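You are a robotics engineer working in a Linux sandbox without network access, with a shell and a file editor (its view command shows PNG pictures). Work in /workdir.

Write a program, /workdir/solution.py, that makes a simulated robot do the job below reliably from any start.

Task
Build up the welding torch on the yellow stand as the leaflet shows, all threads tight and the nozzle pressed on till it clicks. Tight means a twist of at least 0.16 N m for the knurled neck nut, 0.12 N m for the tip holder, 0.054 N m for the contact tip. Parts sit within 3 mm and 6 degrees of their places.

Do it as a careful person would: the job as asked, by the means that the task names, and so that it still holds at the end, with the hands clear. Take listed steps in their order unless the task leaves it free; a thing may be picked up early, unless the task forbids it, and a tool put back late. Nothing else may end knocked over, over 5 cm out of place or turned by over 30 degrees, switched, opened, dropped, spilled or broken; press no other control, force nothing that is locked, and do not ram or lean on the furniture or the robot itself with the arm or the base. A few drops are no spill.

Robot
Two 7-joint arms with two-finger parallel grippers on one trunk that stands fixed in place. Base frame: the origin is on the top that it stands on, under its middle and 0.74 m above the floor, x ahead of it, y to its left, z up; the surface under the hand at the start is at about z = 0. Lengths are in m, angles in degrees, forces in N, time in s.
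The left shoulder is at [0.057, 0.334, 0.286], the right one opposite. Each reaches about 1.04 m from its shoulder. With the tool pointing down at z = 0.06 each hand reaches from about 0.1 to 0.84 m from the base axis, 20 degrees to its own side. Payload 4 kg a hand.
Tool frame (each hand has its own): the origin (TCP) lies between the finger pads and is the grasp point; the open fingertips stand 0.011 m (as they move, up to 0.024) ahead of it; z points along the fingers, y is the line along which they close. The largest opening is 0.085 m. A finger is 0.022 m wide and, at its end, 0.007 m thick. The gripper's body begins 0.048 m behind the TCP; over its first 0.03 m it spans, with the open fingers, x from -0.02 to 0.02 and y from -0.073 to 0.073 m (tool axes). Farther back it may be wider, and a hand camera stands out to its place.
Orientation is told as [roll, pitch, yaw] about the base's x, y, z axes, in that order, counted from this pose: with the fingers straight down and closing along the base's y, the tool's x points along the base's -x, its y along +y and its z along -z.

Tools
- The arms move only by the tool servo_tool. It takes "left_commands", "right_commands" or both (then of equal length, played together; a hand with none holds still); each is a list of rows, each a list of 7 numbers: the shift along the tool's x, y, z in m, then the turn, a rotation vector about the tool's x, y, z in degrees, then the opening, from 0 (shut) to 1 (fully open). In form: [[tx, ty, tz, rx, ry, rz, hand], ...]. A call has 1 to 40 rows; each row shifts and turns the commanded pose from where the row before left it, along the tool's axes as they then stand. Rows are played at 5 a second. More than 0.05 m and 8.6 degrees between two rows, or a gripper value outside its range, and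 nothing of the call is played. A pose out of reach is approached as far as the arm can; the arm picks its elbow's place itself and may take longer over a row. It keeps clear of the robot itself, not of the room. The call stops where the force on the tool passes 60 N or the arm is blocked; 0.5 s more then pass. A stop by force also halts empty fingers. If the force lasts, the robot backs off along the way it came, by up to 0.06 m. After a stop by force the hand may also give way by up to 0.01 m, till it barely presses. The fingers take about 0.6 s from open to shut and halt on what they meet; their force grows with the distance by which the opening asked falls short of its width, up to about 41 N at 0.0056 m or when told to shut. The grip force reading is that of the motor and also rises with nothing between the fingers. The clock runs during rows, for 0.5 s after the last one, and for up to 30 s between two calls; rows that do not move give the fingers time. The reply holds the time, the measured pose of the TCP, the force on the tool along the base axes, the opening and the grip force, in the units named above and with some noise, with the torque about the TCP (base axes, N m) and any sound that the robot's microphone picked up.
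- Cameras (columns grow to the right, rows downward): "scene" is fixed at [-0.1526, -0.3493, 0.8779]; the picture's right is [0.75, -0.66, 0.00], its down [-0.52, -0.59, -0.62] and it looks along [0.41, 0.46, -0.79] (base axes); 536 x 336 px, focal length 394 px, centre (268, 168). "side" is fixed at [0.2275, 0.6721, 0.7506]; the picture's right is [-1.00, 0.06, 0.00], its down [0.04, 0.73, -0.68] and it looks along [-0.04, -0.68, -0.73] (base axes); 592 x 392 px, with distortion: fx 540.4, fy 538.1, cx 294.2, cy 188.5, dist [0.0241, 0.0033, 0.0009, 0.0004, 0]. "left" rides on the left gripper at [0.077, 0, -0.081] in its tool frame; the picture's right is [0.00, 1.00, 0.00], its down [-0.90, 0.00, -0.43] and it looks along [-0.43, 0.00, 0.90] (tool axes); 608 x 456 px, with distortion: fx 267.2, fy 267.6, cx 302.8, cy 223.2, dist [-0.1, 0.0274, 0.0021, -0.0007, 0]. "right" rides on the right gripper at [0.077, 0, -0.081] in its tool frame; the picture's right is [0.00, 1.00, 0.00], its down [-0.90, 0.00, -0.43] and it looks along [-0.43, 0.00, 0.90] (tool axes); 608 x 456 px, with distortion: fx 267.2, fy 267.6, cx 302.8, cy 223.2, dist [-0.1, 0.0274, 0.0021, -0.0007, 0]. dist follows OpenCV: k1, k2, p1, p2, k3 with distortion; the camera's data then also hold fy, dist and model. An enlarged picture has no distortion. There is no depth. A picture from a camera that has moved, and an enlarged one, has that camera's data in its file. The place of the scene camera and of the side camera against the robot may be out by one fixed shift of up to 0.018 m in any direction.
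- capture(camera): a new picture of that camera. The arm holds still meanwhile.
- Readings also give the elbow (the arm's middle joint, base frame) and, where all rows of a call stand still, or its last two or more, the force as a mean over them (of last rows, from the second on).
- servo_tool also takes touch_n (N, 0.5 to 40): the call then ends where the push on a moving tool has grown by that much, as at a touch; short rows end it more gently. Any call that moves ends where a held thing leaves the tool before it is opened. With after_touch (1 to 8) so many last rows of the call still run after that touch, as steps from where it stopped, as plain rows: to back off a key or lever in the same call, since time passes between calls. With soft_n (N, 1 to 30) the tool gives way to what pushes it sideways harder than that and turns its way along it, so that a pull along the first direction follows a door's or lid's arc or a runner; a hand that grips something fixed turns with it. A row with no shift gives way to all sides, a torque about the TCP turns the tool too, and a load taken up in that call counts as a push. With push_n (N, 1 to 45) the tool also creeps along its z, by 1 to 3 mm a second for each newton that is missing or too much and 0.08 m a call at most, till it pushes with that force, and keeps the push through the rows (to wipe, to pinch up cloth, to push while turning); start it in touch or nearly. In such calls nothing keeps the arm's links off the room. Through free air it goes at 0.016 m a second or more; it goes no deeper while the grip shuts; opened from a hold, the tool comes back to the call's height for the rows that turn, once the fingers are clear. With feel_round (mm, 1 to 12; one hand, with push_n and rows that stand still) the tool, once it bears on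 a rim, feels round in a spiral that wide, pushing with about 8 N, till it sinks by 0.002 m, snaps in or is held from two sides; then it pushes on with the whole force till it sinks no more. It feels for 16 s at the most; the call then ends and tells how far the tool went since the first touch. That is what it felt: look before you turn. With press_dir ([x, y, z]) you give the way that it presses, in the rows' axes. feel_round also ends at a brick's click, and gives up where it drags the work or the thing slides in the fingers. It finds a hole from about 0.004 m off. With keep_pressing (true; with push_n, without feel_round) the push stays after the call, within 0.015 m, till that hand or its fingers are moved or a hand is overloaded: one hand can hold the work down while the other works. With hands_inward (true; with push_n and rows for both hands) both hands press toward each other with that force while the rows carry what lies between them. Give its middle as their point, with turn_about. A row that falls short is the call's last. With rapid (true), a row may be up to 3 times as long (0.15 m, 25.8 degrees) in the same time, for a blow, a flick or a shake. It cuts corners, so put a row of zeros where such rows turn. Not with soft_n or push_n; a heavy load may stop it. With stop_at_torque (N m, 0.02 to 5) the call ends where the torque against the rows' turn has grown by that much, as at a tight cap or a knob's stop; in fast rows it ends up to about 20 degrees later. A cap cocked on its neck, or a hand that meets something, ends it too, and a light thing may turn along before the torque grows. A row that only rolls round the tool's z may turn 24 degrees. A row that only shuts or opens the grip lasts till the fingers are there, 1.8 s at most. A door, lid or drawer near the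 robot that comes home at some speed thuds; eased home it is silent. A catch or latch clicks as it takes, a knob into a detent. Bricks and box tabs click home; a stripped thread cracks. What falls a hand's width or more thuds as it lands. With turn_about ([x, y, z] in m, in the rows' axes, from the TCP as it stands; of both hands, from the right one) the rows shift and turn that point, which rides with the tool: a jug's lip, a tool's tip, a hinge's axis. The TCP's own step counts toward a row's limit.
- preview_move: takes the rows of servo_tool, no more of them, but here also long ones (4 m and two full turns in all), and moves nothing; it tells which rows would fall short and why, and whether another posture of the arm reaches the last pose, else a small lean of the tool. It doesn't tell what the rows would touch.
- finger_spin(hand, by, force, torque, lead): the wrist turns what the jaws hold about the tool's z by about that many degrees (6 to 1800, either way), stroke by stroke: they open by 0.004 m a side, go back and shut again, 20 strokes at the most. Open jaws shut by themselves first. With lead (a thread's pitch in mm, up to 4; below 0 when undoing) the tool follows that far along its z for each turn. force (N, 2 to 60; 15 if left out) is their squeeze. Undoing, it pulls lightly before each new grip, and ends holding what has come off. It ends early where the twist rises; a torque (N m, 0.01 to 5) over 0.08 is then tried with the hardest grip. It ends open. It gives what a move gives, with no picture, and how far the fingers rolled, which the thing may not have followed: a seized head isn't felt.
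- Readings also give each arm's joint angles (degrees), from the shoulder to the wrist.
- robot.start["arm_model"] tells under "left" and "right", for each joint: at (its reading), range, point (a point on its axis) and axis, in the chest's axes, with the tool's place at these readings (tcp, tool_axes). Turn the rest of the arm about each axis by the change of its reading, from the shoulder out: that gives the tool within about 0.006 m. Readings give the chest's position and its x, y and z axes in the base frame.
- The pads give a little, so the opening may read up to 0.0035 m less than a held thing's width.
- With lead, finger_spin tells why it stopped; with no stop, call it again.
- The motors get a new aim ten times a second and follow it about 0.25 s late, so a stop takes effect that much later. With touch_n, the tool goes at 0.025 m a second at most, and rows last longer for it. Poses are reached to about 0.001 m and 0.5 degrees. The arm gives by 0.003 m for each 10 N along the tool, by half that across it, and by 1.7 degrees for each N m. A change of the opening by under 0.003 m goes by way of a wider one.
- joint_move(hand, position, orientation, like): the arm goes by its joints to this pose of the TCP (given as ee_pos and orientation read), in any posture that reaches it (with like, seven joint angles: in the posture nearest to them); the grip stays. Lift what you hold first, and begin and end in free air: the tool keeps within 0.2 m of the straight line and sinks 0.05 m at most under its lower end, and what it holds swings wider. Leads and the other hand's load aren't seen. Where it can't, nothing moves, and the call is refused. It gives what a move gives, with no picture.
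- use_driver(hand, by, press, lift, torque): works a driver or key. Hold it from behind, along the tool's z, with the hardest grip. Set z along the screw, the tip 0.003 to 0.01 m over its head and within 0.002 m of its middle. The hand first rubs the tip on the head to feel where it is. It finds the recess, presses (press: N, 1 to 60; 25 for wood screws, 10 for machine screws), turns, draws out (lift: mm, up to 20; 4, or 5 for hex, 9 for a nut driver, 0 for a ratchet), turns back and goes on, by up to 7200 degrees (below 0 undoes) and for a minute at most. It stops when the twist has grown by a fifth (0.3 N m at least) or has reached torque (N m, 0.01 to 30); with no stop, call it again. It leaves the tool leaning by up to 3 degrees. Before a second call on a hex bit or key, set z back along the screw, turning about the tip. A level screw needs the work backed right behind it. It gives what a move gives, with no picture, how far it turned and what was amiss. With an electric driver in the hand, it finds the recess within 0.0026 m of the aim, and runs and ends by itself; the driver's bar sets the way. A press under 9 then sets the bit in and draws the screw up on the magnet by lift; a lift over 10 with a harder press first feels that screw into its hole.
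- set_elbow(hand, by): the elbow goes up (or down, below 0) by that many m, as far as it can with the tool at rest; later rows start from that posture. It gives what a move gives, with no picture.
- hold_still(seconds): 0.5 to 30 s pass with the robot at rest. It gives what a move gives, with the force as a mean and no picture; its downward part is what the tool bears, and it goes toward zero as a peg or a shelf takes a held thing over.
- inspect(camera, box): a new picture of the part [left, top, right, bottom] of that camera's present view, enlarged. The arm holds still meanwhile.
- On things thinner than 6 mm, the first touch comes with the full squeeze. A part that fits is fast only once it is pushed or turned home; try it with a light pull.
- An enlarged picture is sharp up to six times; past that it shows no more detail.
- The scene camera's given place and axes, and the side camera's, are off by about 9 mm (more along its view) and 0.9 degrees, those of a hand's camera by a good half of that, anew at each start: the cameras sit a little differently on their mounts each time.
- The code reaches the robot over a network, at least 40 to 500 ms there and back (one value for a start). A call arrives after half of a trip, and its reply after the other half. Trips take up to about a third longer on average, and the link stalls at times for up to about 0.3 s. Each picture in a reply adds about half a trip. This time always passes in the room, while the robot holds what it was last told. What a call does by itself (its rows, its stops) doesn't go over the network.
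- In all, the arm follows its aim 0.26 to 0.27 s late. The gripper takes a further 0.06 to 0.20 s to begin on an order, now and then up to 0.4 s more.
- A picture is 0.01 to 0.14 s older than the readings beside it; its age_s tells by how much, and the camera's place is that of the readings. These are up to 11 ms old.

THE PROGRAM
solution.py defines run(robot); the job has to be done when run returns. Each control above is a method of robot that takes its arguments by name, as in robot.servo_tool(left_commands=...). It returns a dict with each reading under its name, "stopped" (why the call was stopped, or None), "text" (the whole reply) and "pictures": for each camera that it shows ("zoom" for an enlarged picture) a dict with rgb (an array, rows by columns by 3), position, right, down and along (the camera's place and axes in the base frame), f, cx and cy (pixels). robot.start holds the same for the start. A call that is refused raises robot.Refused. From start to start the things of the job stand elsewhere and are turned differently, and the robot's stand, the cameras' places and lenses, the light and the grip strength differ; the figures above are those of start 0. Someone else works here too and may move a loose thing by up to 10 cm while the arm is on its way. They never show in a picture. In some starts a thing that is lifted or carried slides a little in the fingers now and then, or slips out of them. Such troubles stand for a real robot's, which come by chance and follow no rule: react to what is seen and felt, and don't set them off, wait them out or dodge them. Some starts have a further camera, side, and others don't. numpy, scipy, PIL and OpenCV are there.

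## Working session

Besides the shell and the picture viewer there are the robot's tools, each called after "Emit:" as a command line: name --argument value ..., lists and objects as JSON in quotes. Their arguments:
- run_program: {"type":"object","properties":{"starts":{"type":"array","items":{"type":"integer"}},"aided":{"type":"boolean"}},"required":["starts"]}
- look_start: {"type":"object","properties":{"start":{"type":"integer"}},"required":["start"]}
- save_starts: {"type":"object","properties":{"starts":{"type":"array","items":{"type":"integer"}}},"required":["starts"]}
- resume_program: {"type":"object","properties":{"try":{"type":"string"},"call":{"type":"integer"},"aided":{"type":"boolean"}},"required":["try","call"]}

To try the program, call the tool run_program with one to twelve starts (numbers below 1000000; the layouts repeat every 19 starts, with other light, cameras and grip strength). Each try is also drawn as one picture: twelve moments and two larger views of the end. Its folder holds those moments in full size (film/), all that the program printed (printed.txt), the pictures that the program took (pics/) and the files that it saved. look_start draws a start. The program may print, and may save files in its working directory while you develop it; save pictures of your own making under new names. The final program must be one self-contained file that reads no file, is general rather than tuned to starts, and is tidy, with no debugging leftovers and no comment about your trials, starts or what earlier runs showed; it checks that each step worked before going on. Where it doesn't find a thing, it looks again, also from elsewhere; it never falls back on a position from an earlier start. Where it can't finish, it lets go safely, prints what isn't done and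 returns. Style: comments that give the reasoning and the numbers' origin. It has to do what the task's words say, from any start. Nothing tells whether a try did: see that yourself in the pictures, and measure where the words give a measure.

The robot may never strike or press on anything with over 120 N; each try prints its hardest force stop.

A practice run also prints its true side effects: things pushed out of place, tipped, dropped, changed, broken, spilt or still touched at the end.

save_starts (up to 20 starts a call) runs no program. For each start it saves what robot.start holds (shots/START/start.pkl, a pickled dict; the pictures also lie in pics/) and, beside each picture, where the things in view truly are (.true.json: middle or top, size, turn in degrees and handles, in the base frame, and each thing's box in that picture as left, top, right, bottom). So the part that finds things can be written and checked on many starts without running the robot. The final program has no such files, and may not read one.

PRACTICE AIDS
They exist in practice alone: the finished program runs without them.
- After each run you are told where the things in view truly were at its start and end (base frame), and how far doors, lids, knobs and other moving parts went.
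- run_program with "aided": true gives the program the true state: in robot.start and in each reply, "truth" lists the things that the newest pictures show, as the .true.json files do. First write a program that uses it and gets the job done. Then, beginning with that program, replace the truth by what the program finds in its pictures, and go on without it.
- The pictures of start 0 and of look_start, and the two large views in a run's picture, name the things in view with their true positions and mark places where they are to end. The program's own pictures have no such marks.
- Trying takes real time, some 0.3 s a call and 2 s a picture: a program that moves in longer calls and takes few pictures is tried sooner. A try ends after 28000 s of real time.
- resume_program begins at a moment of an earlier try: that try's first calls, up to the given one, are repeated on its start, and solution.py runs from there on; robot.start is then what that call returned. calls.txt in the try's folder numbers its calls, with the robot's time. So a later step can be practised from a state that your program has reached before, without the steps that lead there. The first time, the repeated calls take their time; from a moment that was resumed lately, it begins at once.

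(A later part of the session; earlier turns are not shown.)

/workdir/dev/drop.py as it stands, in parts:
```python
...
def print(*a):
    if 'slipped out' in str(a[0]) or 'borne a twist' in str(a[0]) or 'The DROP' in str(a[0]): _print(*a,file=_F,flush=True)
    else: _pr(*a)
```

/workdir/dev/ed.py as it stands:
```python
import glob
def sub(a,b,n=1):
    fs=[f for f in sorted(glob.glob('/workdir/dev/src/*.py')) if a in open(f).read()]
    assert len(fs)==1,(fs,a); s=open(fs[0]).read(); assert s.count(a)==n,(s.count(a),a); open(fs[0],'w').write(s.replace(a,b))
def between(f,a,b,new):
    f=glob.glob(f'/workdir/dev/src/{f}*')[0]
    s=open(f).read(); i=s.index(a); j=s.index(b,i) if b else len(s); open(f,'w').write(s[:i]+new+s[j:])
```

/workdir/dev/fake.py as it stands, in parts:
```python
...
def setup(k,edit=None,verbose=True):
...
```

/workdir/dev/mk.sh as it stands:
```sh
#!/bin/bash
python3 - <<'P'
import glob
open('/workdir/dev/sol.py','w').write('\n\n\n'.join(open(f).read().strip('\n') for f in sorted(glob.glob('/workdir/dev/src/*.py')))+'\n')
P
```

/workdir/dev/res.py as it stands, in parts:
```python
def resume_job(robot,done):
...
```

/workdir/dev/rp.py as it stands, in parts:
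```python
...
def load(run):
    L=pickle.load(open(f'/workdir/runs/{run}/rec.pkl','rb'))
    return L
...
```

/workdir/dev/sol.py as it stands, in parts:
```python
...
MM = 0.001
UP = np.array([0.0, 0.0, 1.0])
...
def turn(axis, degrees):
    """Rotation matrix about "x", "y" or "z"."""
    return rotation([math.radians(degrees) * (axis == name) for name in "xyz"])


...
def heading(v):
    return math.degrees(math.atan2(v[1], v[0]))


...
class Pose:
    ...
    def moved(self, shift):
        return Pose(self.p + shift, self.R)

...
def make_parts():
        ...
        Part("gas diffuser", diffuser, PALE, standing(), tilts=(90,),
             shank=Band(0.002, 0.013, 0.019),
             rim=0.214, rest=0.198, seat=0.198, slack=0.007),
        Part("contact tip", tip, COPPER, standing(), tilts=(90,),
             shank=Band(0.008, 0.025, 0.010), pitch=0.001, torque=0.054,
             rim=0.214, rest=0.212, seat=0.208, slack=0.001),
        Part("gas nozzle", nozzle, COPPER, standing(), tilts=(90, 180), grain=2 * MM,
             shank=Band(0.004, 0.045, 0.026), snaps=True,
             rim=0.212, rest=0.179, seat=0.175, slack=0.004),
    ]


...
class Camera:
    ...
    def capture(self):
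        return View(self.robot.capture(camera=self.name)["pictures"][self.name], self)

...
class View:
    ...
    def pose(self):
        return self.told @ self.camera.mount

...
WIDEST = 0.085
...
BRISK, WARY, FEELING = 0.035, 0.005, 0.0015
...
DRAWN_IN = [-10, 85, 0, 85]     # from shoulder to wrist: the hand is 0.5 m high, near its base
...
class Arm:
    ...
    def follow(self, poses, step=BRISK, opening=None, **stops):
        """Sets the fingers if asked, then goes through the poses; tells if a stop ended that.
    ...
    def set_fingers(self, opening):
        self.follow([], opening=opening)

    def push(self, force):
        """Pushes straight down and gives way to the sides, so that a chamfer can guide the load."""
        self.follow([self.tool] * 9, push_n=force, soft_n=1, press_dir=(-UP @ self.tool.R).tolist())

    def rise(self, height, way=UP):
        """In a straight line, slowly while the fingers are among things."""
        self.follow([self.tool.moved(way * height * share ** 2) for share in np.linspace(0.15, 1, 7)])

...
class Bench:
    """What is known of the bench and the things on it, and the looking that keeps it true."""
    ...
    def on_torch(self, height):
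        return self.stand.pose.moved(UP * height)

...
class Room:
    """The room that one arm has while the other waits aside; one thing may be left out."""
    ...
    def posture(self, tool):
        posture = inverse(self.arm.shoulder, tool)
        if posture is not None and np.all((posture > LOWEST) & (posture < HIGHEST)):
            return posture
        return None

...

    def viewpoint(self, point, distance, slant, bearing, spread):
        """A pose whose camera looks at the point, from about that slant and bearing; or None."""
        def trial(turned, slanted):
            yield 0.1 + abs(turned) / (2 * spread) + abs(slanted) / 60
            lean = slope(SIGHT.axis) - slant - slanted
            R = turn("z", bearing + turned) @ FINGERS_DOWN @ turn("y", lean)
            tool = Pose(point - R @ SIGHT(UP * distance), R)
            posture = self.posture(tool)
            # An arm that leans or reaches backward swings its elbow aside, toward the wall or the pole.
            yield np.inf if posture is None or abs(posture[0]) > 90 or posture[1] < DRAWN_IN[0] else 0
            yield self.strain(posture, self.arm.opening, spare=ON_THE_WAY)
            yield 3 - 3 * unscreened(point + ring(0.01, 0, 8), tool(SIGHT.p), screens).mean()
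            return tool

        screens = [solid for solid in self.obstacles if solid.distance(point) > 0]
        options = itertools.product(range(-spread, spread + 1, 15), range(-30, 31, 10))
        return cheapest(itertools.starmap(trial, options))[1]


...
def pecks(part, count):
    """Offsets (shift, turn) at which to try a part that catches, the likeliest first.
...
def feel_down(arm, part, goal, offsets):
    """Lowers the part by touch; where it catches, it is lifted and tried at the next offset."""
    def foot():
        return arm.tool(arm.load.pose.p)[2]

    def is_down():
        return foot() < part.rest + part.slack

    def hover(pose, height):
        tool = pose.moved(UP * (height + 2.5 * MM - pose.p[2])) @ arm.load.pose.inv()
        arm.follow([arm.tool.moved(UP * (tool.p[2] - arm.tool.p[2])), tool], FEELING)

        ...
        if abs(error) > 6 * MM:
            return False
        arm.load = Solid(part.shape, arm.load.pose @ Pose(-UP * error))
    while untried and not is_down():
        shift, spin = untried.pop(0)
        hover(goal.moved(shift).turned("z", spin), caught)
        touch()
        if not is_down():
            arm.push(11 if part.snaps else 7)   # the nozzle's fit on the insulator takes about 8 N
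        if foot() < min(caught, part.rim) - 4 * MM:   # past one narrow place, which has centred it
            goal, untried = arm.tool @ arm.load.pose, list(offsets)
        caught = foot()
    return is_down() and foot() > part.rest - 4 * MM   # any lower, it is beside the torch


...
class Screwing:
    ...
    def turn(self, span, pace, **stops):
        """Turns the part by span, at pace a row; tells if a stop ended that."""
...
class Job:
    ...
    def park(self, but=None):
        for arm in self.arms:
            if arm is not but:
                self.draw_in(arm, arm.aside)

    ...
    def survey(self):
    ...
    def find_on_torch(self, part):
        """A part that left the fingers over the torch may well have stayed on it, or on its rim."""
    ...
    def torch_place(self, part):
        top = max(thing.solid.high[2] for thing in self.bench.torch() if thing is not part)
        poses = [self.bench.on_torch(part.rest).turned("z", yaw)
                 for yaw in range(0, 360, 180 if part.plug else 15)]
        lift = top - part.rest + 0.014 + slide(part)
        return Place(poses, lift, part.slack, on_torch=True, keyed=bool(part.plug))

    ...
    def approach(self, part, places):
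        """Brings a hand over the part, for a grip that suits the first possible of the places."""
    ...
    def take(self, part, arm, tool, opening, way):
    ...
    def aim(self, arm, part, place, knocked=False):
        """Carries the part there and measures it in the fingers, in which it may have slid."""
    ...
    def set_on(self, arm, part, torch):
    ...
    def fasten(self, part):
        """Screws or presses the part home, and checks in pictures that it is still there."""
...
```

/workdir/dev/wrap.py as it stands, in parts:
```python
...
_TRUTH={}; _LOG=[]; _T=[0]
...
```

```bash
cd /workdir/dev; python - <<'P'
from rp import *
L=load('044_start127')
out=[]
for i,(n,k,r) in enumerate(L):
    if k.get('push_n')==11:
        h='left' if 'left_commands' in k else 'right'; c=np.array([.44,-.11,0])
        f=lambda j:((L[j][2][h+'_ee_pos']-c)*1e3).round(1).tolist()
        print(i,h[0],'hover',f(i-2),L[i-2][2][h+'_wrist_force'][:2],'touch',f(i-1),'push',f(i),L[i][2][h+'_orientation'][:2])
P
grep -E "held|meas" ../runs/044_start127/log.txt | cut -c1-140
```

```text
24 r hover [0.1, -0.3, 254.9] [-0.7, 0.6] touch [0.5, -1.0, 225.2] push [1.2, -0.4, 217.9] [0.4, -0.3]
41 r hover [1.1, 1.0, 253.9] [0.5, 0.2] touch [0.3, 0.4, 223.4] push [0.3, 0.6, 223.2] [-0.3, -0.1]
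44 r hover [0.0, 0.4, 223.2] [0.5, 0.3] touch [0.6, 0.5, 223.4] push [0.6, 0.5, 223.3] [-0.6, 0.2]
70 r hover [-0.7, 0.3, 255.3] [0.6, 0.4] touch [-0.3, 1.1, 225.2] push [-0.1, 1.2, 224.1] [-0.8, 0.1]
73 r hover [-0.6, 1.3, 224.1] [0.9, 0.9] touch [-0.3, 0.6, 224.3] push [-0.1, 1.3, 224.0] [-1.1, -0.2]
76 r hover [0.4, 0.5, 224.0] [-1.8, -1.2] touch [0.1, 0.5, 224.1] push [0.4, 0.7, 223.9] [-1.2, 0.1]
79 r hover [0.1, 2.1, 223.9] [-0.6, -0.4] touch [0.3, 2.0, 223.9] push [0.3, 2.1, 223.8] [-1.6, 0.0]
82 r hover [-0.6, 0.4, 224.2] [1.2, 0.8] touch [-0.8, 0.2, 224.3] push [0.8, 0.4, 223.8] [-1.7, 0.4]
85 r hover [-1.2, 0.2, 224.0] [2.1, 2.6] touch [-1.1, 0.2, 224.0] push [-1.3, 0.8, 221.8] [-1.7, -0.4]
104 r hover [1.0, -1.3, 256.5] [0.3, -0.5] touch [1.1, -0.4, 227.9] push [0.3, -0.2, 220.3] [0.1, -0.4]
128 r hover [4.4, -0.6, 252.8] [0.0, -0.5] touch [4.3, -1.2, 248.9] push [4.5, -1.5, 248.6] [-0.2, 0.4]
131 r hover [4.6, -2.3, 248.5] [-1.3, 1.0] touch [4.6, -1.9, 248.6] push [4.7, -1.7, 248.4] [-0.9, 0.8]
134 r hover [4.1, 0.0, 248.8] [-1.4, -1.8] touch [3.5, -0.1, 248.6] push [3.8, 0.5, 248.5] [-0.9, 0.3]
137 r hover [3.1, -2.5, 248.8] [0.2, 1.8] touch [2.8, -2.3, 248.8] push [3.9, -2.0, 248.6] [-0.3, 0.7]
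140 r hover [2.2, -2.6, 248.4] [1.5, 1.5] touch [1.7, -2.8, 247.8] push [1.8, -1.9, 222.8] [-0.3, 0.2]
143 r hover [1.3, -3.1, 222.8] [-0.4, 0.5] touch [0.8, -3.0, 222.7] push [1.1, -2.8, 222.6] [0.1, 0.2]
146 r hover [1.7, -2.9, 222.7] [-0.4, 0.4] touch [2.0, -2.5, 222.7] push [2.2, -2.3, 222.7] [-0.3, 0.8]
149 r hover [1.5, -1.3, 223.0] [0.6, -1.1] touch [1.6, -1.5, 223.1] push [1.9, -1.0, 222.8] [-0.2, 0.4]
152 r hover [0.6, -2.8, 222.6] [0.9, 2.1] touch [0.3, -3.1, 222.6] push [1.2, -2.4, 222.4] [-0.1, 0.4]
155 r hover [0.4, -2.6, 222.6] [0.2, 1.2] touch [0.2, -3.0, 222.8] push [0.6, -2.2, 222.4] [0.2, 0.6]
158 r hover [2.3, -1.8, 222.6] [-0.7, -0.6] touch [1.5, -2.2, 223.0] push [2.0, -1.6, 222.5] [-0.2, 0.0]
161 r hover [0.9, -1.6, 222.7] [1.3, -1.0] touch [0.5, -1.8, 222.8] push [0.9, -0.9, 222.5] [-0.1, 0.1]
170 r hover [4.2, -0.9, 254.2] [0.4, -1.0] touch [3.8, -1.3, 248.7] push [4.1, -1.5, 248.5] [-0.4, 0.6]
173 r hover [3.6, -1.7, 248.6] [0.2, -0.4] touch [4.0, -1.6, 248.6] push [4.1, -1.5, 248.4] [-0.6, 0.6]
176 r hover [2.8, -0.1, 248.5] [-0.8, -0.8] touch [3.2, -0.2, 248.5] push [3.2, -0.2, 248.3] [-0.9, 0.7]
179 r hover [3.2, -2.0, 248.4] [-0.1, -0.4] touch [2.9, -2.9, 247.6] push [2.8, -2.4, 222.5] [-0.2, 0.5]
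182 r hover [2.0, -2.6, 222.5] [0.4, -0.2] touch [2.3, -2.4, 222.5] push [2.6, -1.7, 222.4] [-0.1, 0.9]
185 r hover [3.1, -2.7, 222.6] [-1.7, 0.9] touch [3.0, -3.7, 222.7] push [2.4, -3.0, 222.3] [0.3, 0.6]
188 r hover [2.9, -2.0, 222.6] [-1.5, 0.0] touch [2.9, -2.3, 222.7] push [2.8, -1.7, 222.4] [-0.2, 0.8]
191 r hover [2.1, -2.9, 222.3] [0.7, 1.1] touch [2.2, -3.0, 222.3] push [2.3, -2.7, 222.3] [-0.3, 0.6]
194 r hover [2.0, -3.4, 222.4] [0.7, 1.9] touch [1.5, -4.3, 222.3] push [1.8, -3.7, 222.3] [0.2, 1.0]
197 r hover [2.5, -1.9, 222.5] [-1.5, -0.5] touch [2.3, -2.0, 222.6] push [2.5, -2.0, 222.3] [0.0, 0.7]
200 r hover [1.8, -1.4, 222.2] [0.8, -0.9] touch [0.8, -1.9, 222.3] push [1.9, -1.6, 216.0] [-0.3, 0.4]
217 r hover [-0.6, 2.3, 254.4] [0.3, 1.0] touch [0.3, 2.4, 224.3] push [0.4, 2.1, 224.0] [-0.5, 0.5]
220 r hover [-0.4, 1.7, 224.1] [0.4, 0.3] touch [-0.5, 1.6, 224.1] push [-0.5, 2.2, 224.0] [-0.7, 0.4]
223 r hover [0.4, 1.0, 224.0] [-1.6, 0.5] touch [0.4, 1.4, 224.0] push [-0.3, 1.7, 224.0] [-0.6, 0.3]
226 r hover [0.9, 2.5, 224.1] [-2.0, -1.5] touch [1.0, 2.2, 224.1] push [0.1, 2.6, 224.0] [-1.0, 0.2]
229 r hover [0.0, 0.5, 224.0] [0.5, 0.5] touch [-0.5, 0.3, 224.1] push [0.3, 0.8, 223.9] [-1.2, 0.6]
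232 r hover [-1.0, 0.8, 224.0] [0.4, 1.2] touch [-1.5, 1.2, 224.0] push [-1.0, 1.3, 223.5] [-1.0, 0.1]
235 r hover [0.9, 2.1, 223.9] [-2.6, -1.1] touch [0.7, 2.5, 224.0] push [0.3, 2.6, 223.8] [-1.2, 0.2]
238 r hover [-0.9, 1.9, 224.0] [1.8, -0.3] touch [-1.1, 2.3, 224.1] push [-0.4, 2.2, 223.9] [-0.8, 0.5]
247 r hover [-0.3, 1.8, 255.0] [0.0, -0.8] touch [-0.8, 3.1, 224.2] push [-0.6, 2.6, 223.9] [-0.3, 0.5]
250 r hover [-0.8, 2.6, 223.9] [0.1, -0.3] touch [-1.4, 1.9, 224.0] push [-0.6, 2.8, 223.9] [-0.5, 0.3]
253 r hover [-0.5, 1.9, 223.8] [0.1, 0.6] touch [-1.2, 1.4, 224.2] push [-0.5, 1.7, 224.0] [-0.7, 0.4]
256 r hover [-0.1, 2.7, 224.0] [-0.3, -1.0] touch [-0.3, 2.9, 224.0] push [0.1, 2.8, 223.8] [-1.0, 0.4]
259 r hover [-0.7, 1.6, 223.9] [0.4, 0.9] touch [-0.8, 1.6, 223.9] push [-0.1, 2.0, 223.6] [-0.9, 0.6]
262 r hover [-1.3, 1.1, 223.8] [1.0, 2.3] touch [-1.5, 1.1, 223.9] push [-1.2, 1.6, 223.7] [-0.8, 0.0]
265 r hover [0.1, 2.3, 224.1] [-0.4, -0.6] touch [0.2, 2.3, 224.2] push [-0.2, 2.6, 224.0] [-1.0, 0.3]
268 r hover [-1.0, 3.2, 224.1] [0.5, -1.9] touch [-1.4, 3.5, 224.2] push [-0.9, 2.5, 223.9] [-0.3, 0.5]
271 r hover [-0.7, 4.1, 224.0] [0.3, -1.6] touch [-1.0, 4.2, 224.2] push [-0.7, 3.7, 223.7] [-1.0, 0.1]
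274 r hover [0.0, 4.2, 223.9] [-0.8, -1.6] touch [0.2, 4.2, 224.0] push [-0.5, 3.0, 223.7] [-0.6, 0.7]
277 r hover [0.7, 3.7, 223.9] [-1.5, -1.2] touch [1.2, 3.4, 224.0] push [0.6, 2.8, 223.8] [-0.9, 0.9]
280 r hover [-0.9, 0.9, 223.8] [0.9, 2.0] touch [-1.1, 0.8, 223.9] push [0.1, 1.0, 223.6] [-1.1, 0.7]
283 r hover [-2.1, 1.5, 223.9] [3.2, 0.6] touch [-2.3, 1.9, 224.0] push [-1.7, 2.1, 223.7] [-1.1, 0.0]
286 r hover [-2.7, 2.7, 223.8] [3.1, -1.7] touch [-2.9, 2.8, 223.7] push [-1.6, 2.8, 223.5] [-1.1, 0.5]
289 r hover [0.4, 1.9, 223.6] [-2.2, 0.1] touch [0.4, 1.9, 223.6] push [-0.4, 2.1, 223.4] [-0.9, 0.5]
292 r hover [0.2, 0.9, 223.6] [-1.6, 1.1] touch [-0.1, 0.4, 223.6] push [-0.4, 1.2, 223.4] [-0.8, 0.1]
321 r hover [0.0, -0.5, 253.8] [-0.5, -0.1] touch [-0.3, -0.5, 222.9] push [0.0, -0.4, 216.2] [0.1, -0.1]
338 r hover [1.6, -1.1, 254.4] [0.0, 0.4] touch [2.7, -1.3, 250.5] push [3.2, -1.0, 250.3] [0.0, 0.4]
341 r hover [2.2, -2.6, 250.5] [-1.1, 0.5] touch [1.9, -2.7, 250.5] push [2.8, -2.1, 250.3] [0.3, 0.4]
344 r hover [1.6, -1.2, 250.3] [0.3, -0.2] touch [1.7, -1.0, 250.3] push [1.7, -0.6, 250.3] [-0.2, 0.4]
347 r hover [0.4, -3.9, 250.4] [1.1, 0.9] touch [0.1, -4.2, 250.3] push [0.9, -4.9, 250.2] [0.4, 0.4]
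350 r hover [0.3, -2.6, 250.5] [-0.2, -0.9] touch [0.0, -2.9, 250.5] push [0.1, -2.1, 250.4] [0.2, 0.1]
353 r hover [2.3, -2.4, 250.4] [-2.6, -0.8] touch [2.2, -1.6, 250.5] push [3.0, -1.5, 250.3] [0.2, 0.6]
356 r hover [1.0, -2.3, 250.5] [0.4, 1.6] touch [0.2, -2.3, 250.4] push [0.3, -0.9, 250.1] [0.3, 0.5]
365 r hover [2.6, -2.5, 254.0] [0.8, 0.0] touch [2.8, -2.1, 250.3] push [2.9, -2.6, 250.2] [0.2, 0.4]
368 r hover [2.7, -2.2, 250.3] [-0.8, -0.2] touch [2.7, -2.5, 250.3] push [3.1, -2.7, 250.4] [0.1, 0.4]
371 r hover [2.1, -0.3, 250.3] [0.8, -2.0] touch [1.9, -0.2, 250.2] push [1.3, 1.0, 250.1] [-0.3, 0.3]
374 r hover [1.3, -2.1, 250.5] [-1.0, 1.6] touch [1.0, -2.9, 250.4] push [1.2, -2.9, 250.2] [0.5, 0.4]
377 r hover [1.2, -2.2, 250.2] [1.5, -0.5] touch [1.4, -2.3, 250.2] push [1.3, -1.6, 250.4] [0.4, 0.7]
380 r hover [2.6, -1.9, 250.6] [-0.4, 0.4] touch [2.3, -1.8, 250.5] push [2.8, -1.7, 250.4] [-0.1, 0.1]
383 r hover [0.6, -1.5, 250.4] [1.4, 1.0] touch [0.2, -1.7, 250.5] push [0.2, -1.0, 250.3] [0.3, 0.0]
386 r hover [0.7, -0.4, 250.2] [-2.1, -1.5] touch [1.1, 0.0, 249.6] push [0.6, -0.2, 218.9] [0.2, 0.3]
 #11 t1193 meas nozzle ri+le OK s0.77 sh1.00 c0.84 alt0.00 [ 0.4393 -0.1107  0.2093] tilt0.5 err [ 0.3 -0.7  1.3] T0 0.7s
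 #19 t1243 held nozzle ri+sc OK s0.75 sh0.88 c0.72 alt0.00 [ 0.4427 -0.1102  0.3312] tilt0.1 err [-0.3 -0.2  1.2] T0 1.5s
 #28 t1263 meas nozzle ri+sc OK s0.80 sh1.00 c0.86 alt0.00 [ 0.439  -0.11    0.2132] tilt0.9 err [-1.  -0.   0.2] T1 0.6s
 #36 t1305 held nozzle ri+sc OK s0.73 sh0.86 c0.69 alt0.54 [ 0.4398 -0.1103  0.3318] tilt0.2 err [-0.2  0.7  0.8] T0 1.5s
 #50 t1332 meas nozzle ri+sc OK s0.69 sh1.00 c0.87 alt0.00 [ 0.4398 -0.1101  0.2151] tilt1.0 err [-0.2 -0.1  0.1] T1 0.6s
 #57 t1345 meas nozzle ri+sc OK s0.83 sh1.00 c0.85 alt0.00 [ 0.4396 -0.1098  0.2087] tilt0.2 err [-0.4  0.2  0.7] T0 0.5s
 #65 t1388 held nozzle ri+sc OK s0.74 sh0.86 c0.72 alt0.00 [ 0.4404 -0.111   0.3312] tilt0.1 err [-0.6 -0.   1.2] T0 1.3s
 #91 t1436 meas nozzle ri+sc OK s0.81 sh1.00 c0.75 alt0.00 [ 0.4396 -0.1073  0.2153] tilt4.3 err [-0.4  0.7  0.3] T5 0.6s
 #99 t1479 held nozzle ri+sc OK s0.66 sh0.90 c0.71 alt0.00 [ 0.4407 -0.1119  0.3295] tilt0.2 err [-0.3  0.1  1.5] T0 1.2s
 #108 t1498 meas nozzle ri+sc OK s0.75 sh1.00 c0.85 alt0.00 [ 0.4391 -0.1099  0.2127] tilt0.6 err [-0.9  0.1 -0.3] T1 0.5s
 #115 t1512 meas nozzle ri+sc OK s0.77 sh1.00 c0.84 alt0.00 [ 0.4397 -0.1101  0.2084] tilt0.1 err [-0.3 -0.1  0.4] T0 0.5s
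 #123 t1555 held nozzle ri+sc OK s0.74 sh0.90 c0.74 alt0.48 [ 0.4395 -0.11    0.3297] tilt0.2 err [-0.5  0.   0.7] T0 1.4s
 #165 t1633 held nozzle ri+sc OK s0.71 sh0.99 c0.74 alt0.00 [ 0.4403 -0.1098  0.3306] tilt0.1 err [-0.7  0.2  0.6] T1 1.4s
 #204 t1702 meas nozzle ri+sc OK s0.73 sh1.00 c0.89 alt0.00 [ 0.4401 -0.1106  0.2129] tilt2.1 err [-0.9  0.4 -0.1] T2 0.5s
 #212 t1742 held nozzle ri+sc OK s0.75 sh0.86 c0.69 alt0.00 [ 0.4398 -0.1102  0.3319] tilt0.2 err [-1.2 -0.2  0.9] T1 1.3s
 #242 t1802 held nozzle ri+sc OK s0.75 sh0.87 c0.69 alt0.00 [ 0.44   -0.1093  0.3312] tilt0.6 err [-0.  -0.3  1.2] T1 1.5s
 #298 t1905 meas nozzle ri+sc OK s0.76 sh1.00 c0.86 alt0.00 [ 0.4396 -0.1096  0.2144] tilt1.3 err [-0.4  0.4  0.4] T2 0.7s
 #305 t1918 meas nozzle ri+sc OK s0.82 sh1.00 c0.85 alt0.00 [ 0.4398 -0.1102  0.2085] tilt0.2 err [-0.2 -0.2  0.5] T0 0.6s
 #313 t1961 held nozzle ri+sc OK s0.72 sh0.86 c0.71 alt0.52 [ 0.4391 -0.1104  0.3304] tilt0.1 err [-0.9 -0.4  1.4] T0 1.4s
 #316 t1964 held nozzle ri+sc OK s0.75 sh0.86 c0.70 alt0.00 [ 0.4395 -0.109   0.3307] tilt0.1 err [-0.5  0.   0.7] T0 1.4s
 #325 t1984 meas nozzle ri+le OK s0.72 sh1.00 c0.84 alt0.00 [ 0.4394 -0.1105  0.2143] tilt0.4 err [-0.6 -0.5  1.3] T0 0.6s
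 #333 t2026 held nozzle ri+sc OK s0.78 sh0.88 c0.70 alt0.00 [ 0.4399 -0.1104  0.3293] tilt0.1 err [-1.1 -0.4  1.3] T0 1.5s
 #360 t2076 held nozzle ri+sc OK s0.75 sh0.87 c0.69 alt0.00 [ 0.4401 -0.1099  0.3312] tilt0.4 err [-0.9  0.1  1.2] T0 1.5s
 #390 t2130 meas nozzle ri+le OK s0.68 sh1.00 c0.86 alt0.00 [ 0.4399 -0.11    0.2121] tilt0.9 err [-0.1 -0.  -1.9] T0 0.7s
 #397 t2143 meas nozzle ri+sc OK s0.81 sh1.00 c0.85 alt0.00 [ 0.4398 -0.1096  0.2086] tilt0.3 err [-0.2  0.4  0.6] T0 0.7s
```

```bash
cd /workdir/dev; cat > a6.py <<'P'
from rp import *
import sys
for d in sorted(glob.glob('/workdir/runs/'+sys.argv[1]+'_start*/rec.pkl')):
  L=pickle.load(open(d,'rb')); m=0
  for i,(n,k,r) in enumerate(L):
    if k.get('push_n') in (7,11) and i+2<len(L) and L[i+2][1].get('touch_n')==2.5 and m<int(sys.argv[2]):
        h='left' if 'left_commands' in k else 'right'; m+=1
        z=lambda j:round((L[j][2][h+'_ee_pos'][2]-r[h+'_ee_pos'][2])*1e3,1); F=lambda j:L[j][2][h+'_wrist_force'][2]
        rows=np.array(L[i+1][1][h+'_commands'])
        print(d.split('/')[3],i,k['push_n'],'before',z(i-1),F(i-1),'push',F(i),'hover',z(i+1),F(i+1),'rows',(rows[:,:3].sum(0)*1e3).round(1),len(rows),'touch',z(i+2),F(i+2))
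P
python a6.py 044 8; python a6.py '03[58]' 2
```

```text
044_start127 41 11 before 0.2 -0.7 push 9.0 hover 0.0 4.8 rows [-0.  -0.  -2.5] 4 touch 0.2 0.3
044_start127 44 11 before 0.1 0.3 push 11.0 hover -2.9 1.1 rows [-1.2  0.2 -2.5] 4 touch -4.0 -1.8
044_start127 70 11 before 1.1 -1.8 push 7.5 hover 0.0 4.3 rows [ 0.  -0.  -2.5] 4 touch 0.2 0.8
044_start127 73 11 before 0.3 0.8 push 11.0 hover 0.0 6.4 rows [-1.5  0.3 -2.5] 5 touch 0.1 0.7
044_start127 76 11 before 0.2 0.7 push 8.8 hover 0.0 5.1 rows [ 1.8  1.  -2.5] 5 touch 0.0 1.0
044_start127 79 11 before 0.1 1.0 push 8.6 hover 0.4 3.9 rows [-1.4 -2.1 -2.5] 5 touch 0.5 0.6
044_start127 82 11 before 0.5 0.6 push 8.3 hover 0.2 3.0 rows [ 1.6 -1.6 -2.5] 5 touch 0.2 1.1
044_start127 85 11 before 2.2 1.1 push 2.4 hover -1.5 -2.6 rows [-1.   2.5 -2.6] 5 touch -1.5 0.3
035_start127 68 7 before 0.0 0.1 push 5.5 hover -1.1 -0.2 rows [-0.2  0.5 -2.6] 4 touch -13.8 0.1
035_start127 89 7 before 0.1 0.9 push 6.5 hover 0.0 3.4 rows [-0.6 -0.  -2.8] 4 touch 0.4 1.7
035_start128 66 7 before 0.1 -0.3 push 7.9 hover -1.1 0.1 rows [-0.2  0.3 -3.1] 5 touch -1.4 1.5
035_start128 69 7 before 0.1 1.5 push 5.2 hover -1.8 -0.9 rows [ 1.6  0.3 -2. ] 4 touch -1.9 1.0
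035_start129 94 7 before 4.9 -0.5 push 6.1 hover 0.8 -0.8 rows [-1.3 -0.  -2.2] 4 touch 0.1 0.4
035_start129 97 7 before 0.1 0.4 push 5.7 hover 0.7 0.6 rows [ 0.4 -0.4 -3.1] 5 touch 0.1 0.1
035_start130 69 7 before 0.0 0.7 push 5.2 hover -0.1 -1.5 rows [-2.1  0.6 -2.2] 5 touch -9.0 -2.4
035_start130 144 7 before 0.0 -1.1 push 8.8 hover -0.1 0.4 rows [ 0.   0.  -2.5] 4 touch -0.1 0.2
035_start131 195 7 before 0.1 0.6 push 6.8 hover 0.1 3.1 rows [ 0.   0.  -2.5] 4 touch 0.1 0.3
035_start131 198 7 before 0.1 0.3 push 7.1 hover 0.2 5.3 rows [-1.   1.4 -2.5] 5 touch 0.1 -0.5
035_start134 128 7 before 0.0 0.7 push 6.5 hover -1.7 -0.3 rows [-0.5  0.  -2.5] 4 touch -13.5 1.4
035_start135 86 7 before -0.1 0.2 push 5.6 hover -1.1 -0.3 rows [ 0.   0.6 -2.5] 4 touch -1.6 -0.5
035_start135 89 7 before -0.1 -0.5 push 6.7 hover -2.1 -2.3 rows [-0.1  0.4 -2.6] 4 touch -2.2 0.5
035_start136 245 7 before 0.1 1.0 push 4.8 hover -0.1 0.5 rows [ 1.6 -1.1 -2.8] 5 touch -0.2 0.2
035_start137 144 7 before 0.2 0.7 push 7.9 hover 0.0 0.8 rows [-0.4  0.  -2.5] 4 touch -0.1 1.2
038_start127 119 7 before 0.2 0.2 push 7.2 hover 0.2 4.7 rows [ 2.9 -1.3 -1.3] 5 touch 0.3 0.1
038_start127 122 7 before 0.2 0.1 push 6.4 hover -1.7 -0.6 rows [-0.4 -2.2 -3.1] 5 touch -37.4 0.7
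038_start142 182 7 before 0.0 0.8 push 5.9 hover 0.0 4.5 rows [-0.  -0.  -2.5] 4 touch 0.0 0.1
038_start142 185 7 before 0.0 0.1 push 6.3 hover 0.3 3.9 rows [-1.5  0.5 -2.5] 5 touch 0.2 0.4
038_start148 70 7 before 0.1 0.8 push 6.9 hover 0.0 1.9 rows [-0.3 -0.9 -2.6] 4 touch 0.1 0.1
038_start148 73 7 before 0.1 0.1 push 6.0 hover -0.2 0.4 rows [ 0.6  0.5 -2.4] 4 touch -0.2 -0.2
038_start149 72 7 before 0.1 -0.1 push 5.5 hover 0.6 1.8 rows [-0.8  0.3 -2.4] 4 touch 0.6 1.3
038_start149 75 7 before 0.1 1.3 push 6.7 hover -0.4 -1.0 rows [-0.8 -0.1 -2.4] 4 touch -12.9 0.0
038_start151 151 7 before 1.6 0.3 push 6.5 hover -0.1 2.4 rows [-1.3  0.  -2.1] 4 touch 0.0 1.2
038_start151 154 7 before 0.4 1.2 push 7.2 hover 0.3 3.7 rows [-0.4 -1.4 -2.8] 5 touch 0.3 0.6
038_start153 191 7 before 0.4 1.1 push 5.8 hover 0.1 2.9 rows [-2.5  0.   0. ] 4 touch 0.1 1.3
038_start153 194 7 before 0.5 1.3 push 7.0 hover 0.3 1.5 rows [-2.7  1.   0.3] 4 touch 0.3 0.5
038_start154 348 7 before 0.0 0.6 push 7.2 hover -0.1 2.7 rows [ 0.7  0.4 -2.5] 4 touch -0.1 0.4
038_start154 351 7 before 0.0 0.4 push 6.0 hover -2.3 -1.1 rows [-0.9 -1.8 -2.5] 5 touch -15.5 1.4
038_start155 140 7 before 0.3 1.3 push 9.0 hover 0.3 1.3 rows [-1.4  0.1 -2.6] 4 touch 0.3 1.2
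038_start155 143 7 before 0.4 1.2 push 6.6 hover 0.4 1.2 rows [-3.2 -1.2  0.2] 5 touch 0.4 1.2
038_start156 92 7 before 2.0 0.7 push 5.3 hover 0.0 0.4 rows [-1.3  0.  -2.2] 4 touch 0.1 0.0
038_start156 95 7 before 0.2 0.0 push 5.4 hover 0.5 1.4 rows [-2.8  1.1 -1.3] 5 touch 0.1 0.9
038_start157 104 7 before 0.1 0.1 push 5.9 hover -0.8 -0.8 rows [-2.3  0.1 -1.6] 4 touch -2.8 -0.1
038_start157 126 7 before 3.3 -0.4 push 7.3 hover 0.0 2.1 rows [-1.6 -0.  -1.9] 4 touch -4.1 0.4
```

```bash
cd /workdir/dev; export OMP_NUM_THREADS=1 OPENBLAS_NUM_THREADS=1
python - <<'P'
from ed import *
sub('''            arm.push(11 if part.snaps else 7)   # the nozzle's fit on the insulator takes about 8 N
''','''            arm.push(force)
''')
sub('''where it catches, it is lifted and tried at the next offset."""
''','''where it catches, it is eased off and tried at the next offset."""
    # The nozzle's fit on the insulator takes about 8 N. Its foot is too far from the fingers to be
    # dragged over a rim, so it has to be lifted by more than the arm gives under that push.
    force, ease = (11, 7 * MM) if part.snaps else (7, 2.5 * MM)

''')
sub('''(height + 2.5 * MM - pose.p[2])''','''(height + ease - pose.p[2])''')
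P
cat > x5.py <<'P'
def _run(robot):
    J=resume_job(robot,6); arm=J.arms[1]; arm.opening=0.01
    arm.push(25); arm.push(25); arm.follow([arm.tool.moved(UP*0.01)],touch_n=30)
    arm.rise(0.05); arm.set_fingers(WIDEST)
    part=J.bench.parts[-1]; J.handled=part
    J.find_on_torch(part); place=J.torch_place(part)
    pick,_=J.approach(part,[place]); J.take(part,*pick); arm=pick.arm
    for k,(r,a) in enumerate([(1.2,30),(1.2,150),(1.2,270),(1.2,90),(1.2,210),(1.2,330),(1.8,0),(1.8,100),(1.8,230)]):
        goal=J.aim(arm,part,place,True).moved(turn('z',a)@[r*MM,0,0]); n=len(_LOG); start=arm.tool
        ok=feel_down(arm,part,goal,pecks(part,7)); z=arm.tool(arm.load.pose.p)[2]
        robot.capture(camera=arm.name); t=_TRUTH['gas nozzle']
        F=max(norm(np.array(l[2][arm.name+'_wrist_force'][:2])) for l in _LOG[n:] if l[0]=='servo_tool')
        _print(r,a,ok,'foot %.4f'%z,'pushes',sum('push_n' in l[1] for l in _LOG[n:]),t['centre'],t['tilt'],'Fside %.1f'%F)
        arm.follow([start.moved(UP * (arm.tool.p[2] + 2 * MM - start.p[2])), start], WARY)
    J.set_on(arm,part,place); J.fasten(part); J.park()
P
./mkdev.sh res.py x5.py; awk 'length>105' sol.py; (python fake.py 0 1 2 3 4 5 6 7 8 10 11 12 13 14 15 16 17 18 > f1.txt 2>&1 &) ; tail -25 fake.py
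```

```text
    def close_ups(self,part,pose,d): n=min(2,len(self.watchers(part,pose))); F.pics+=n; F.looks+=str(n); return [part.__class__ and type("V",(),{"pose":Pose((0,0,1))})]*min(n,1)
    Bench.close_ups=close_ups
    sol.locate=lambda v,part,*a: Fit(F.true[part.name],[1],1,1,1)
    def overlook(self,c): self.outline=np.float32(F.true['stand']([[-.64,-.3,0],[.64,-.3,0],[.64,.55,0],[-.64,.55,0]])[:,:2])
    Bench.overlook=overlook
    def look(self,c,*a): F.pics+=1; F.looks=getattr(F,'looks','')+c.name[0]; c.calibrated=c.name!='side'; return object()
    Bench.look=look
    sol.sweep=lambda v,t,poses,o:poses
    sol.fit=lambda v,t,p,*a,**k:Fit(p,[1],1,1,1); sol.reconcile=lambda s,p,pl:(p,0)
    return F
def lean(part,tool):
    g=part.pose.inv()@tool; return round(np.degrees(np.arctan2(g.R[2,0],-g.R[2,2])))
_pp,_ps=sol.plan_pick,sol.plan_strokes
def pp(rooms,part,place,*sh):
    t=time.time(); C=_pp(rooms,part,place,*sh); t=time.time()-t; c=C and (*C[0][:3],C[1])
    if len(rooms)>1 or not c: print(f'[{part.name.split()[-1]}',f'{c[0].name[0]} {lean(part,c[1])} z{c[1].p[2]*1e3:.0f}'+' narrow'*bool(c[2]<part.band.width+.009)+' END'*bool(C[0].way[2]<1)+' P'*place.index(c[3]) if c else 'NONE',f'{t:.0f}s]',end=' '); return C
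def ps(rooms,part,lift):
    t=time.time(); c=_ps(rooms,part,lift); t=time.time()-t
    print(f'<{c[0].name[0]} {lean(part,c[1])} arc {c[2]} {t:.0f}s>' if c else '<NONE>',end=' '); return c
sol.plan_pick,sol.plan_strokes=pp,ps
sol.print=lambda *a: None if a[0].endswith(('is on.','N m.')) else print('\n  ',*a,end=' ')
if __name__=='__main__':
    sol.ATTEMPTS=3
    for k in map(int,sys.argv[1:]):
        F=setup(k); t=time.time(); print('##',k,end=' '); sol.run(F); print(F.looks,f'sim {F.t:.0f} calls {F.calls} pics {F.pics} cpu {time.time()-t:.0f}',flush=True)
```

Emit:
resume_program --try "038_start127" --call 502 --aided true

```text
start 127: the program ran to its end; ended at 1628 s after 196 calls; force stops 0; side effects: ts nozzle was dropped, not set down; ts neck was dropped, not set down; picture: runs/045_start127/film.png
truly, at the start (base frame, m): torch neck middle [0.722, -0.057, 0.065], turned 11.0 degrees; insulator middle [0.259, -0.119, 0.007], turned -32.0 degrees; gas diffuser middle [0.293, -0.004, 0.007], turned -17.0 degrees; knurled neck nut middle [0.172, -0.165, 0.01], turned -135.0 degrees; tip holder middle [0.539, -0.27, 0.014], turned 104.0 degrees; contact tip middle [0.825, -0.078, 0.016], turned -102.0 degrees; gas nozzle middle [0.211, -0.25, 0.034], turned -21.0 degrees; leaflet middle [0.531, 0.191, 0.133], turned 10.0 degrees; nylon block middle [0.693, -0.062, 0.012], turned 11.0 degrees
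truly, at the end (base frame, m): torch neck middle [0.44, -0.11, 0.138], turned 178.0 degrees; insulator middle [0.439, -0.11, 0.179], turned 30.0 degrees; knurled neck nut middle [0.44, -0.11, 0.098], turned -111.0 degrees; contact tip middle [0.44, -0.11, 0.224], turned -21.0 degrees; gas nozzle middle [0.44, -0.11, 0.208], turned 179.0 degrees; leaflet middle [0.531, 0.191, 0.133], turned 10.0 degrees
1.2 30 True foot 0.1803 pushes 7 [0.44, -0.11, 0.213] 1 Fside 1.8
1.2 150 True foot 0.1805 pushes 5 [0.44, -0.11, 0.213] 1 Fside 1.7
1.2 270 True foot 0.1828 pushes 4 [0.441, -0.112, 0.215] 2 Fside 1.3
1.2 90 True foot 0.1804 pushes 1 [0.441, -0.11, 0.213] 1 Fside 1.6
1.2 210 True foot 0.1808 pushes 1 [0.44, -0.11, 0.213] 0 Fside 1.8
1.2 330 True foot 0.1810 pushes 3 [0.441, -0.11, 0.213] 0 Fside 1.3
1.8 0 True foot 0.1810 pushes 2 [0.441, -0.11, 0.213] 1 Fside 1.6
1.8 100 True foot 0.1813 pushes 6 [0.44, -0.11, 0.214] 1 Fside 1.7
1.8 230 True foot 0.1808 pushes 1 [0.44, -0.111, 0.213] 1 Fside 1.0
real 937 cpu 55 sim 1627.5 calls 197 mb 187
```

```bash
cd /workdir/dev; export OMP_NUM_THREADS=1 OPENBLAS_NUM_THREADS=1
python - <<'P'
from ed import *
sub('rest=0.179,','rest=0.1795,')
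P
grep -h "held nozzle" ../runs/03[3-8]*/log.txt | sed -E 's/.*held nozzle (\S+) (\S+).*err \[(.*)\].*/\3/' | awk '{printf "%s ",$3}'; echo; sed -E 's/\[[a-z]+ [lr] [^]]*\] //g; s/<[lr][^>]*> //g' f1.txt | cut -c1-200; pgrep -f fake.py
```

```text
1.8 1.6 -1.1 0.4 -0. 1. 2.4 2.4 0.4 -0.9 1.3 0.3 1. 1.5 1.7 2.6 1.8 0.3 -1.1 0.6 0.6 0.2 1.2 0.1 0.3 1. -0.8 0.9 0.7 0.9 0.8 0.9 -0.3 0.3 0.3 0.2 -0.1 0.1 -2. -0.3 0.8 -1.3 -1.3 0.6 1.4 0.8 0.6 1.1 0.8 100.2 -0.5 -0.2 -0.8 1.4 1.2 0.6 1.2 0. 0.9 
## 0 
   The torch is built up. lssrllllrrrr22222222222222222222 sim 833 calls 233 pics 78 cpu 31
## 1 
   The torch is built up. lssrllllrrrr1112211122211222222 sim 791 calls 229 pics 63 cpu 33
## 2 
   The torch is built up. lssrlrrrr2222222222222222222 sim 721 calls 212 pics 69 cpu 44
## 3 
   The torch is built up. lsrlslllrrrr111111111211111111 sim 820 calls 239 pics 55 cpu 30
## 4 
   The torch is built up. lssrlslllrrrr222222222222222122 sim 825 calls 238 pics 72 cpu 31
## 5 
   The torch is built up. lssrlrrrr222222222222222222 sim 748 calls 220 pics 67 cpu 48
## 6 
   The torch is built up. lssrllllrrrr222222222222222222 sim 868 calls 246 pics 72 cpu 26
## 7 
   The torch is built up. lssrllllrrrr222222222222222222 sim 793 calls 236 pics 71 cpu 27
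## 8 
   The torch is built up. lssrrrrr222222222222222222 sim 685 calls 207 pics 69 cpu 30
## 10 
   The torch is built up. lssrllllrrrrs222222222222222222 sim 754 calls 221 pics 74 cpu 37
## 11 
   The torch is built up. lsrlsllrrrr222222222222222222 sim 748 calls 222 pics 68 cpu 34
## 12 
   The torch is built up. lssrllllrrrr222222222222222222 sim 838 calls 240 pics 71 cpu 23
## 13 
   The torch is built up. lssrlrrrr222222222222222222 sim 722 calls 213 pics 67 cpu 36
## 14 
   The torch is built up. lssrlllrrrr2222222222222222222 sim 728 calls 215 pics 75 cpu 43
## 15 
   The torch is built up. lssrlslllrrrr222222222222222222 sim 797 calls 230 pics 74 cpu 30
## 16 
   The torch is built up. lsrllllrrrr222222222222222222 sim 888 calls 249 pics 70 cpu 32
## 17 
   The torch is built up. lssrllllrrrr2222222222222222222 sim 767 calls 227 pics 72 cpu 30
## 18 
   The torch is built up. lssrllllrrrr2222222222222222222 sim 793 calls 231 pics 73 cpu 27
```

```bash
cd /workdir/dev; export OMP_NUM_THREADS=1 OPENBLAS_NUM_THREADS=1; ./mk.sh; cat > b2.py <<'P'
import fake,sol,inspect,textwrap,sys
from fake import *
new=Room.viewpoint; src=textwrap.dedent(inspect.getsource(new))
src=src.replace(' or abs(posture[0]) > 90 or posture[1] < DRAWN_IN[0]',''); ns={}; exec(src,sol.__dict__,ns); old=ns['viewpoint']
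for k in map(int,sys.argv[1:]):
  out=[]
  for w in (.55,.58):
    F=setup(k)
    def overlook(self,c): self.outline=np.float32(F.true['stand']([[-.64,-.3,0],[.64,-.3,0],[.64,w,0],[-.64,w,0]])[:,:2])
    Bench.overlook=overlook; log=[]
    def vp(self,*a):
        o,n=old(self,*a),new(self,*a); log.append(self.arm.name[0]+('0' if not o else 'X' if not n else '=' if norm(o.p-n.p)<1e-9 else '~')); return n
    Room.viewpoint=vp; J=Job(F); J.survey(); log.append('|')
    for t in J.bench.parts:
        for arm in J.arms: Room(arm,J.bench).viewpoint(t.middle,.28,55 if t.plug else 10,heading(arm.shoulder-t.middle),180)
    p=J.bench.on_torch(.2).p
    for arm in J.arms: Room(arm,J.bench).viewpoint(p,.28,55,heading(arm.shoulder-p),180)
    out.append(''.join(x[-1] for x in log))
  print(k,*out,flush=True)
P
python b2.py 0 1 2 3 4 5 6 7 8 9 > o1.txt & python b2.py 10 11 12 13 14 15 16 17 18 > o2.txt; wait; cat o1.txt o2.txt
```

```text
0 =========|================ =========|================
1 =========|================ =========|================
2 000======|================ =========|================
3 =========|================ =========|================
4 =========|================ =========|================
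5 000======|========0======= =========|================
6 =========|================ =========|================
7 =========|================ =========|================
8 0000=====|0=0=0=0=0=0=0=0= =========|================
9 =========|================ =========|================
10 =========|====~=========== =========|====~===========
11 =0=======|============~=== =========|================
12 =========|================ =========|================
13 000======|==0===0=====0=== =========|================
14 =0=======|================ =========|================
15 =========|================ =========|================
16 =========|================ =========|================
17 =========|================ =========|================
18 =========|================ =========|================
```

```bash
cd /workdir/dev; ./mk.sh; cp sol.py ../solution.py; awk 'length>105' sol.py; diff final_v1.py ../solution.py; cp sol.py final_v2.py
```

```text
416c416
<              rim=0.212, rest=0.186, seat=0.175, slack=0.004),
---
>              rim=0.212, rest=0.1795, seat=0.175, slack=0.004),
1393c1393,1396
<             yield self.strain(self.posture(tool), self.arm.opening, spare=ON_THE_WAY)
---
>             posture = self.posture(tool)
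>             # An arm that leans or reaches backward swings its elbow aside, toward the wall or the pole.
>             yield np.inf if posture is None or abs(posture[0]) > 90 or posture[1] < DRAWN_IN[0] else 0
>             yield self.strain(posture, self.arm.opening, spare=ON_THE_WAY)
1585c1588,1592
<     """Lowers the part by touch; where it catches, it is lifted and tried at the next offset."""
---
>     """Lowers the part by touch; where it catches, it is eased off and tried at the next offset."""
>     # The nozzle's fit on the insulator takes about 8 N. Its foot is too far from the fingers to be
>     # dragged over a rim, so it has to be lifted by more than the arm gives under that push.
>     force, ease = (11, 7 * MM) if part.snaps else (7, 2.5 * MM)
> 
1593c1600
<         tool = pose.moved(UP * (height + 2.5 * MM - pose.p[2])) @ arm.load.pose.inv()
---
>         tool = pose.moved(UP * (height + ease - pose.p[2])) @ arm.load.pose.inv()
1616c1623
<             arm.push(7)
---
>             arm.push(force)
2125,2126d2131
<                 if part.snaps:   # over the first ridge, which takes about 8 N and then holds it straight
<                     arm.push(11)
```

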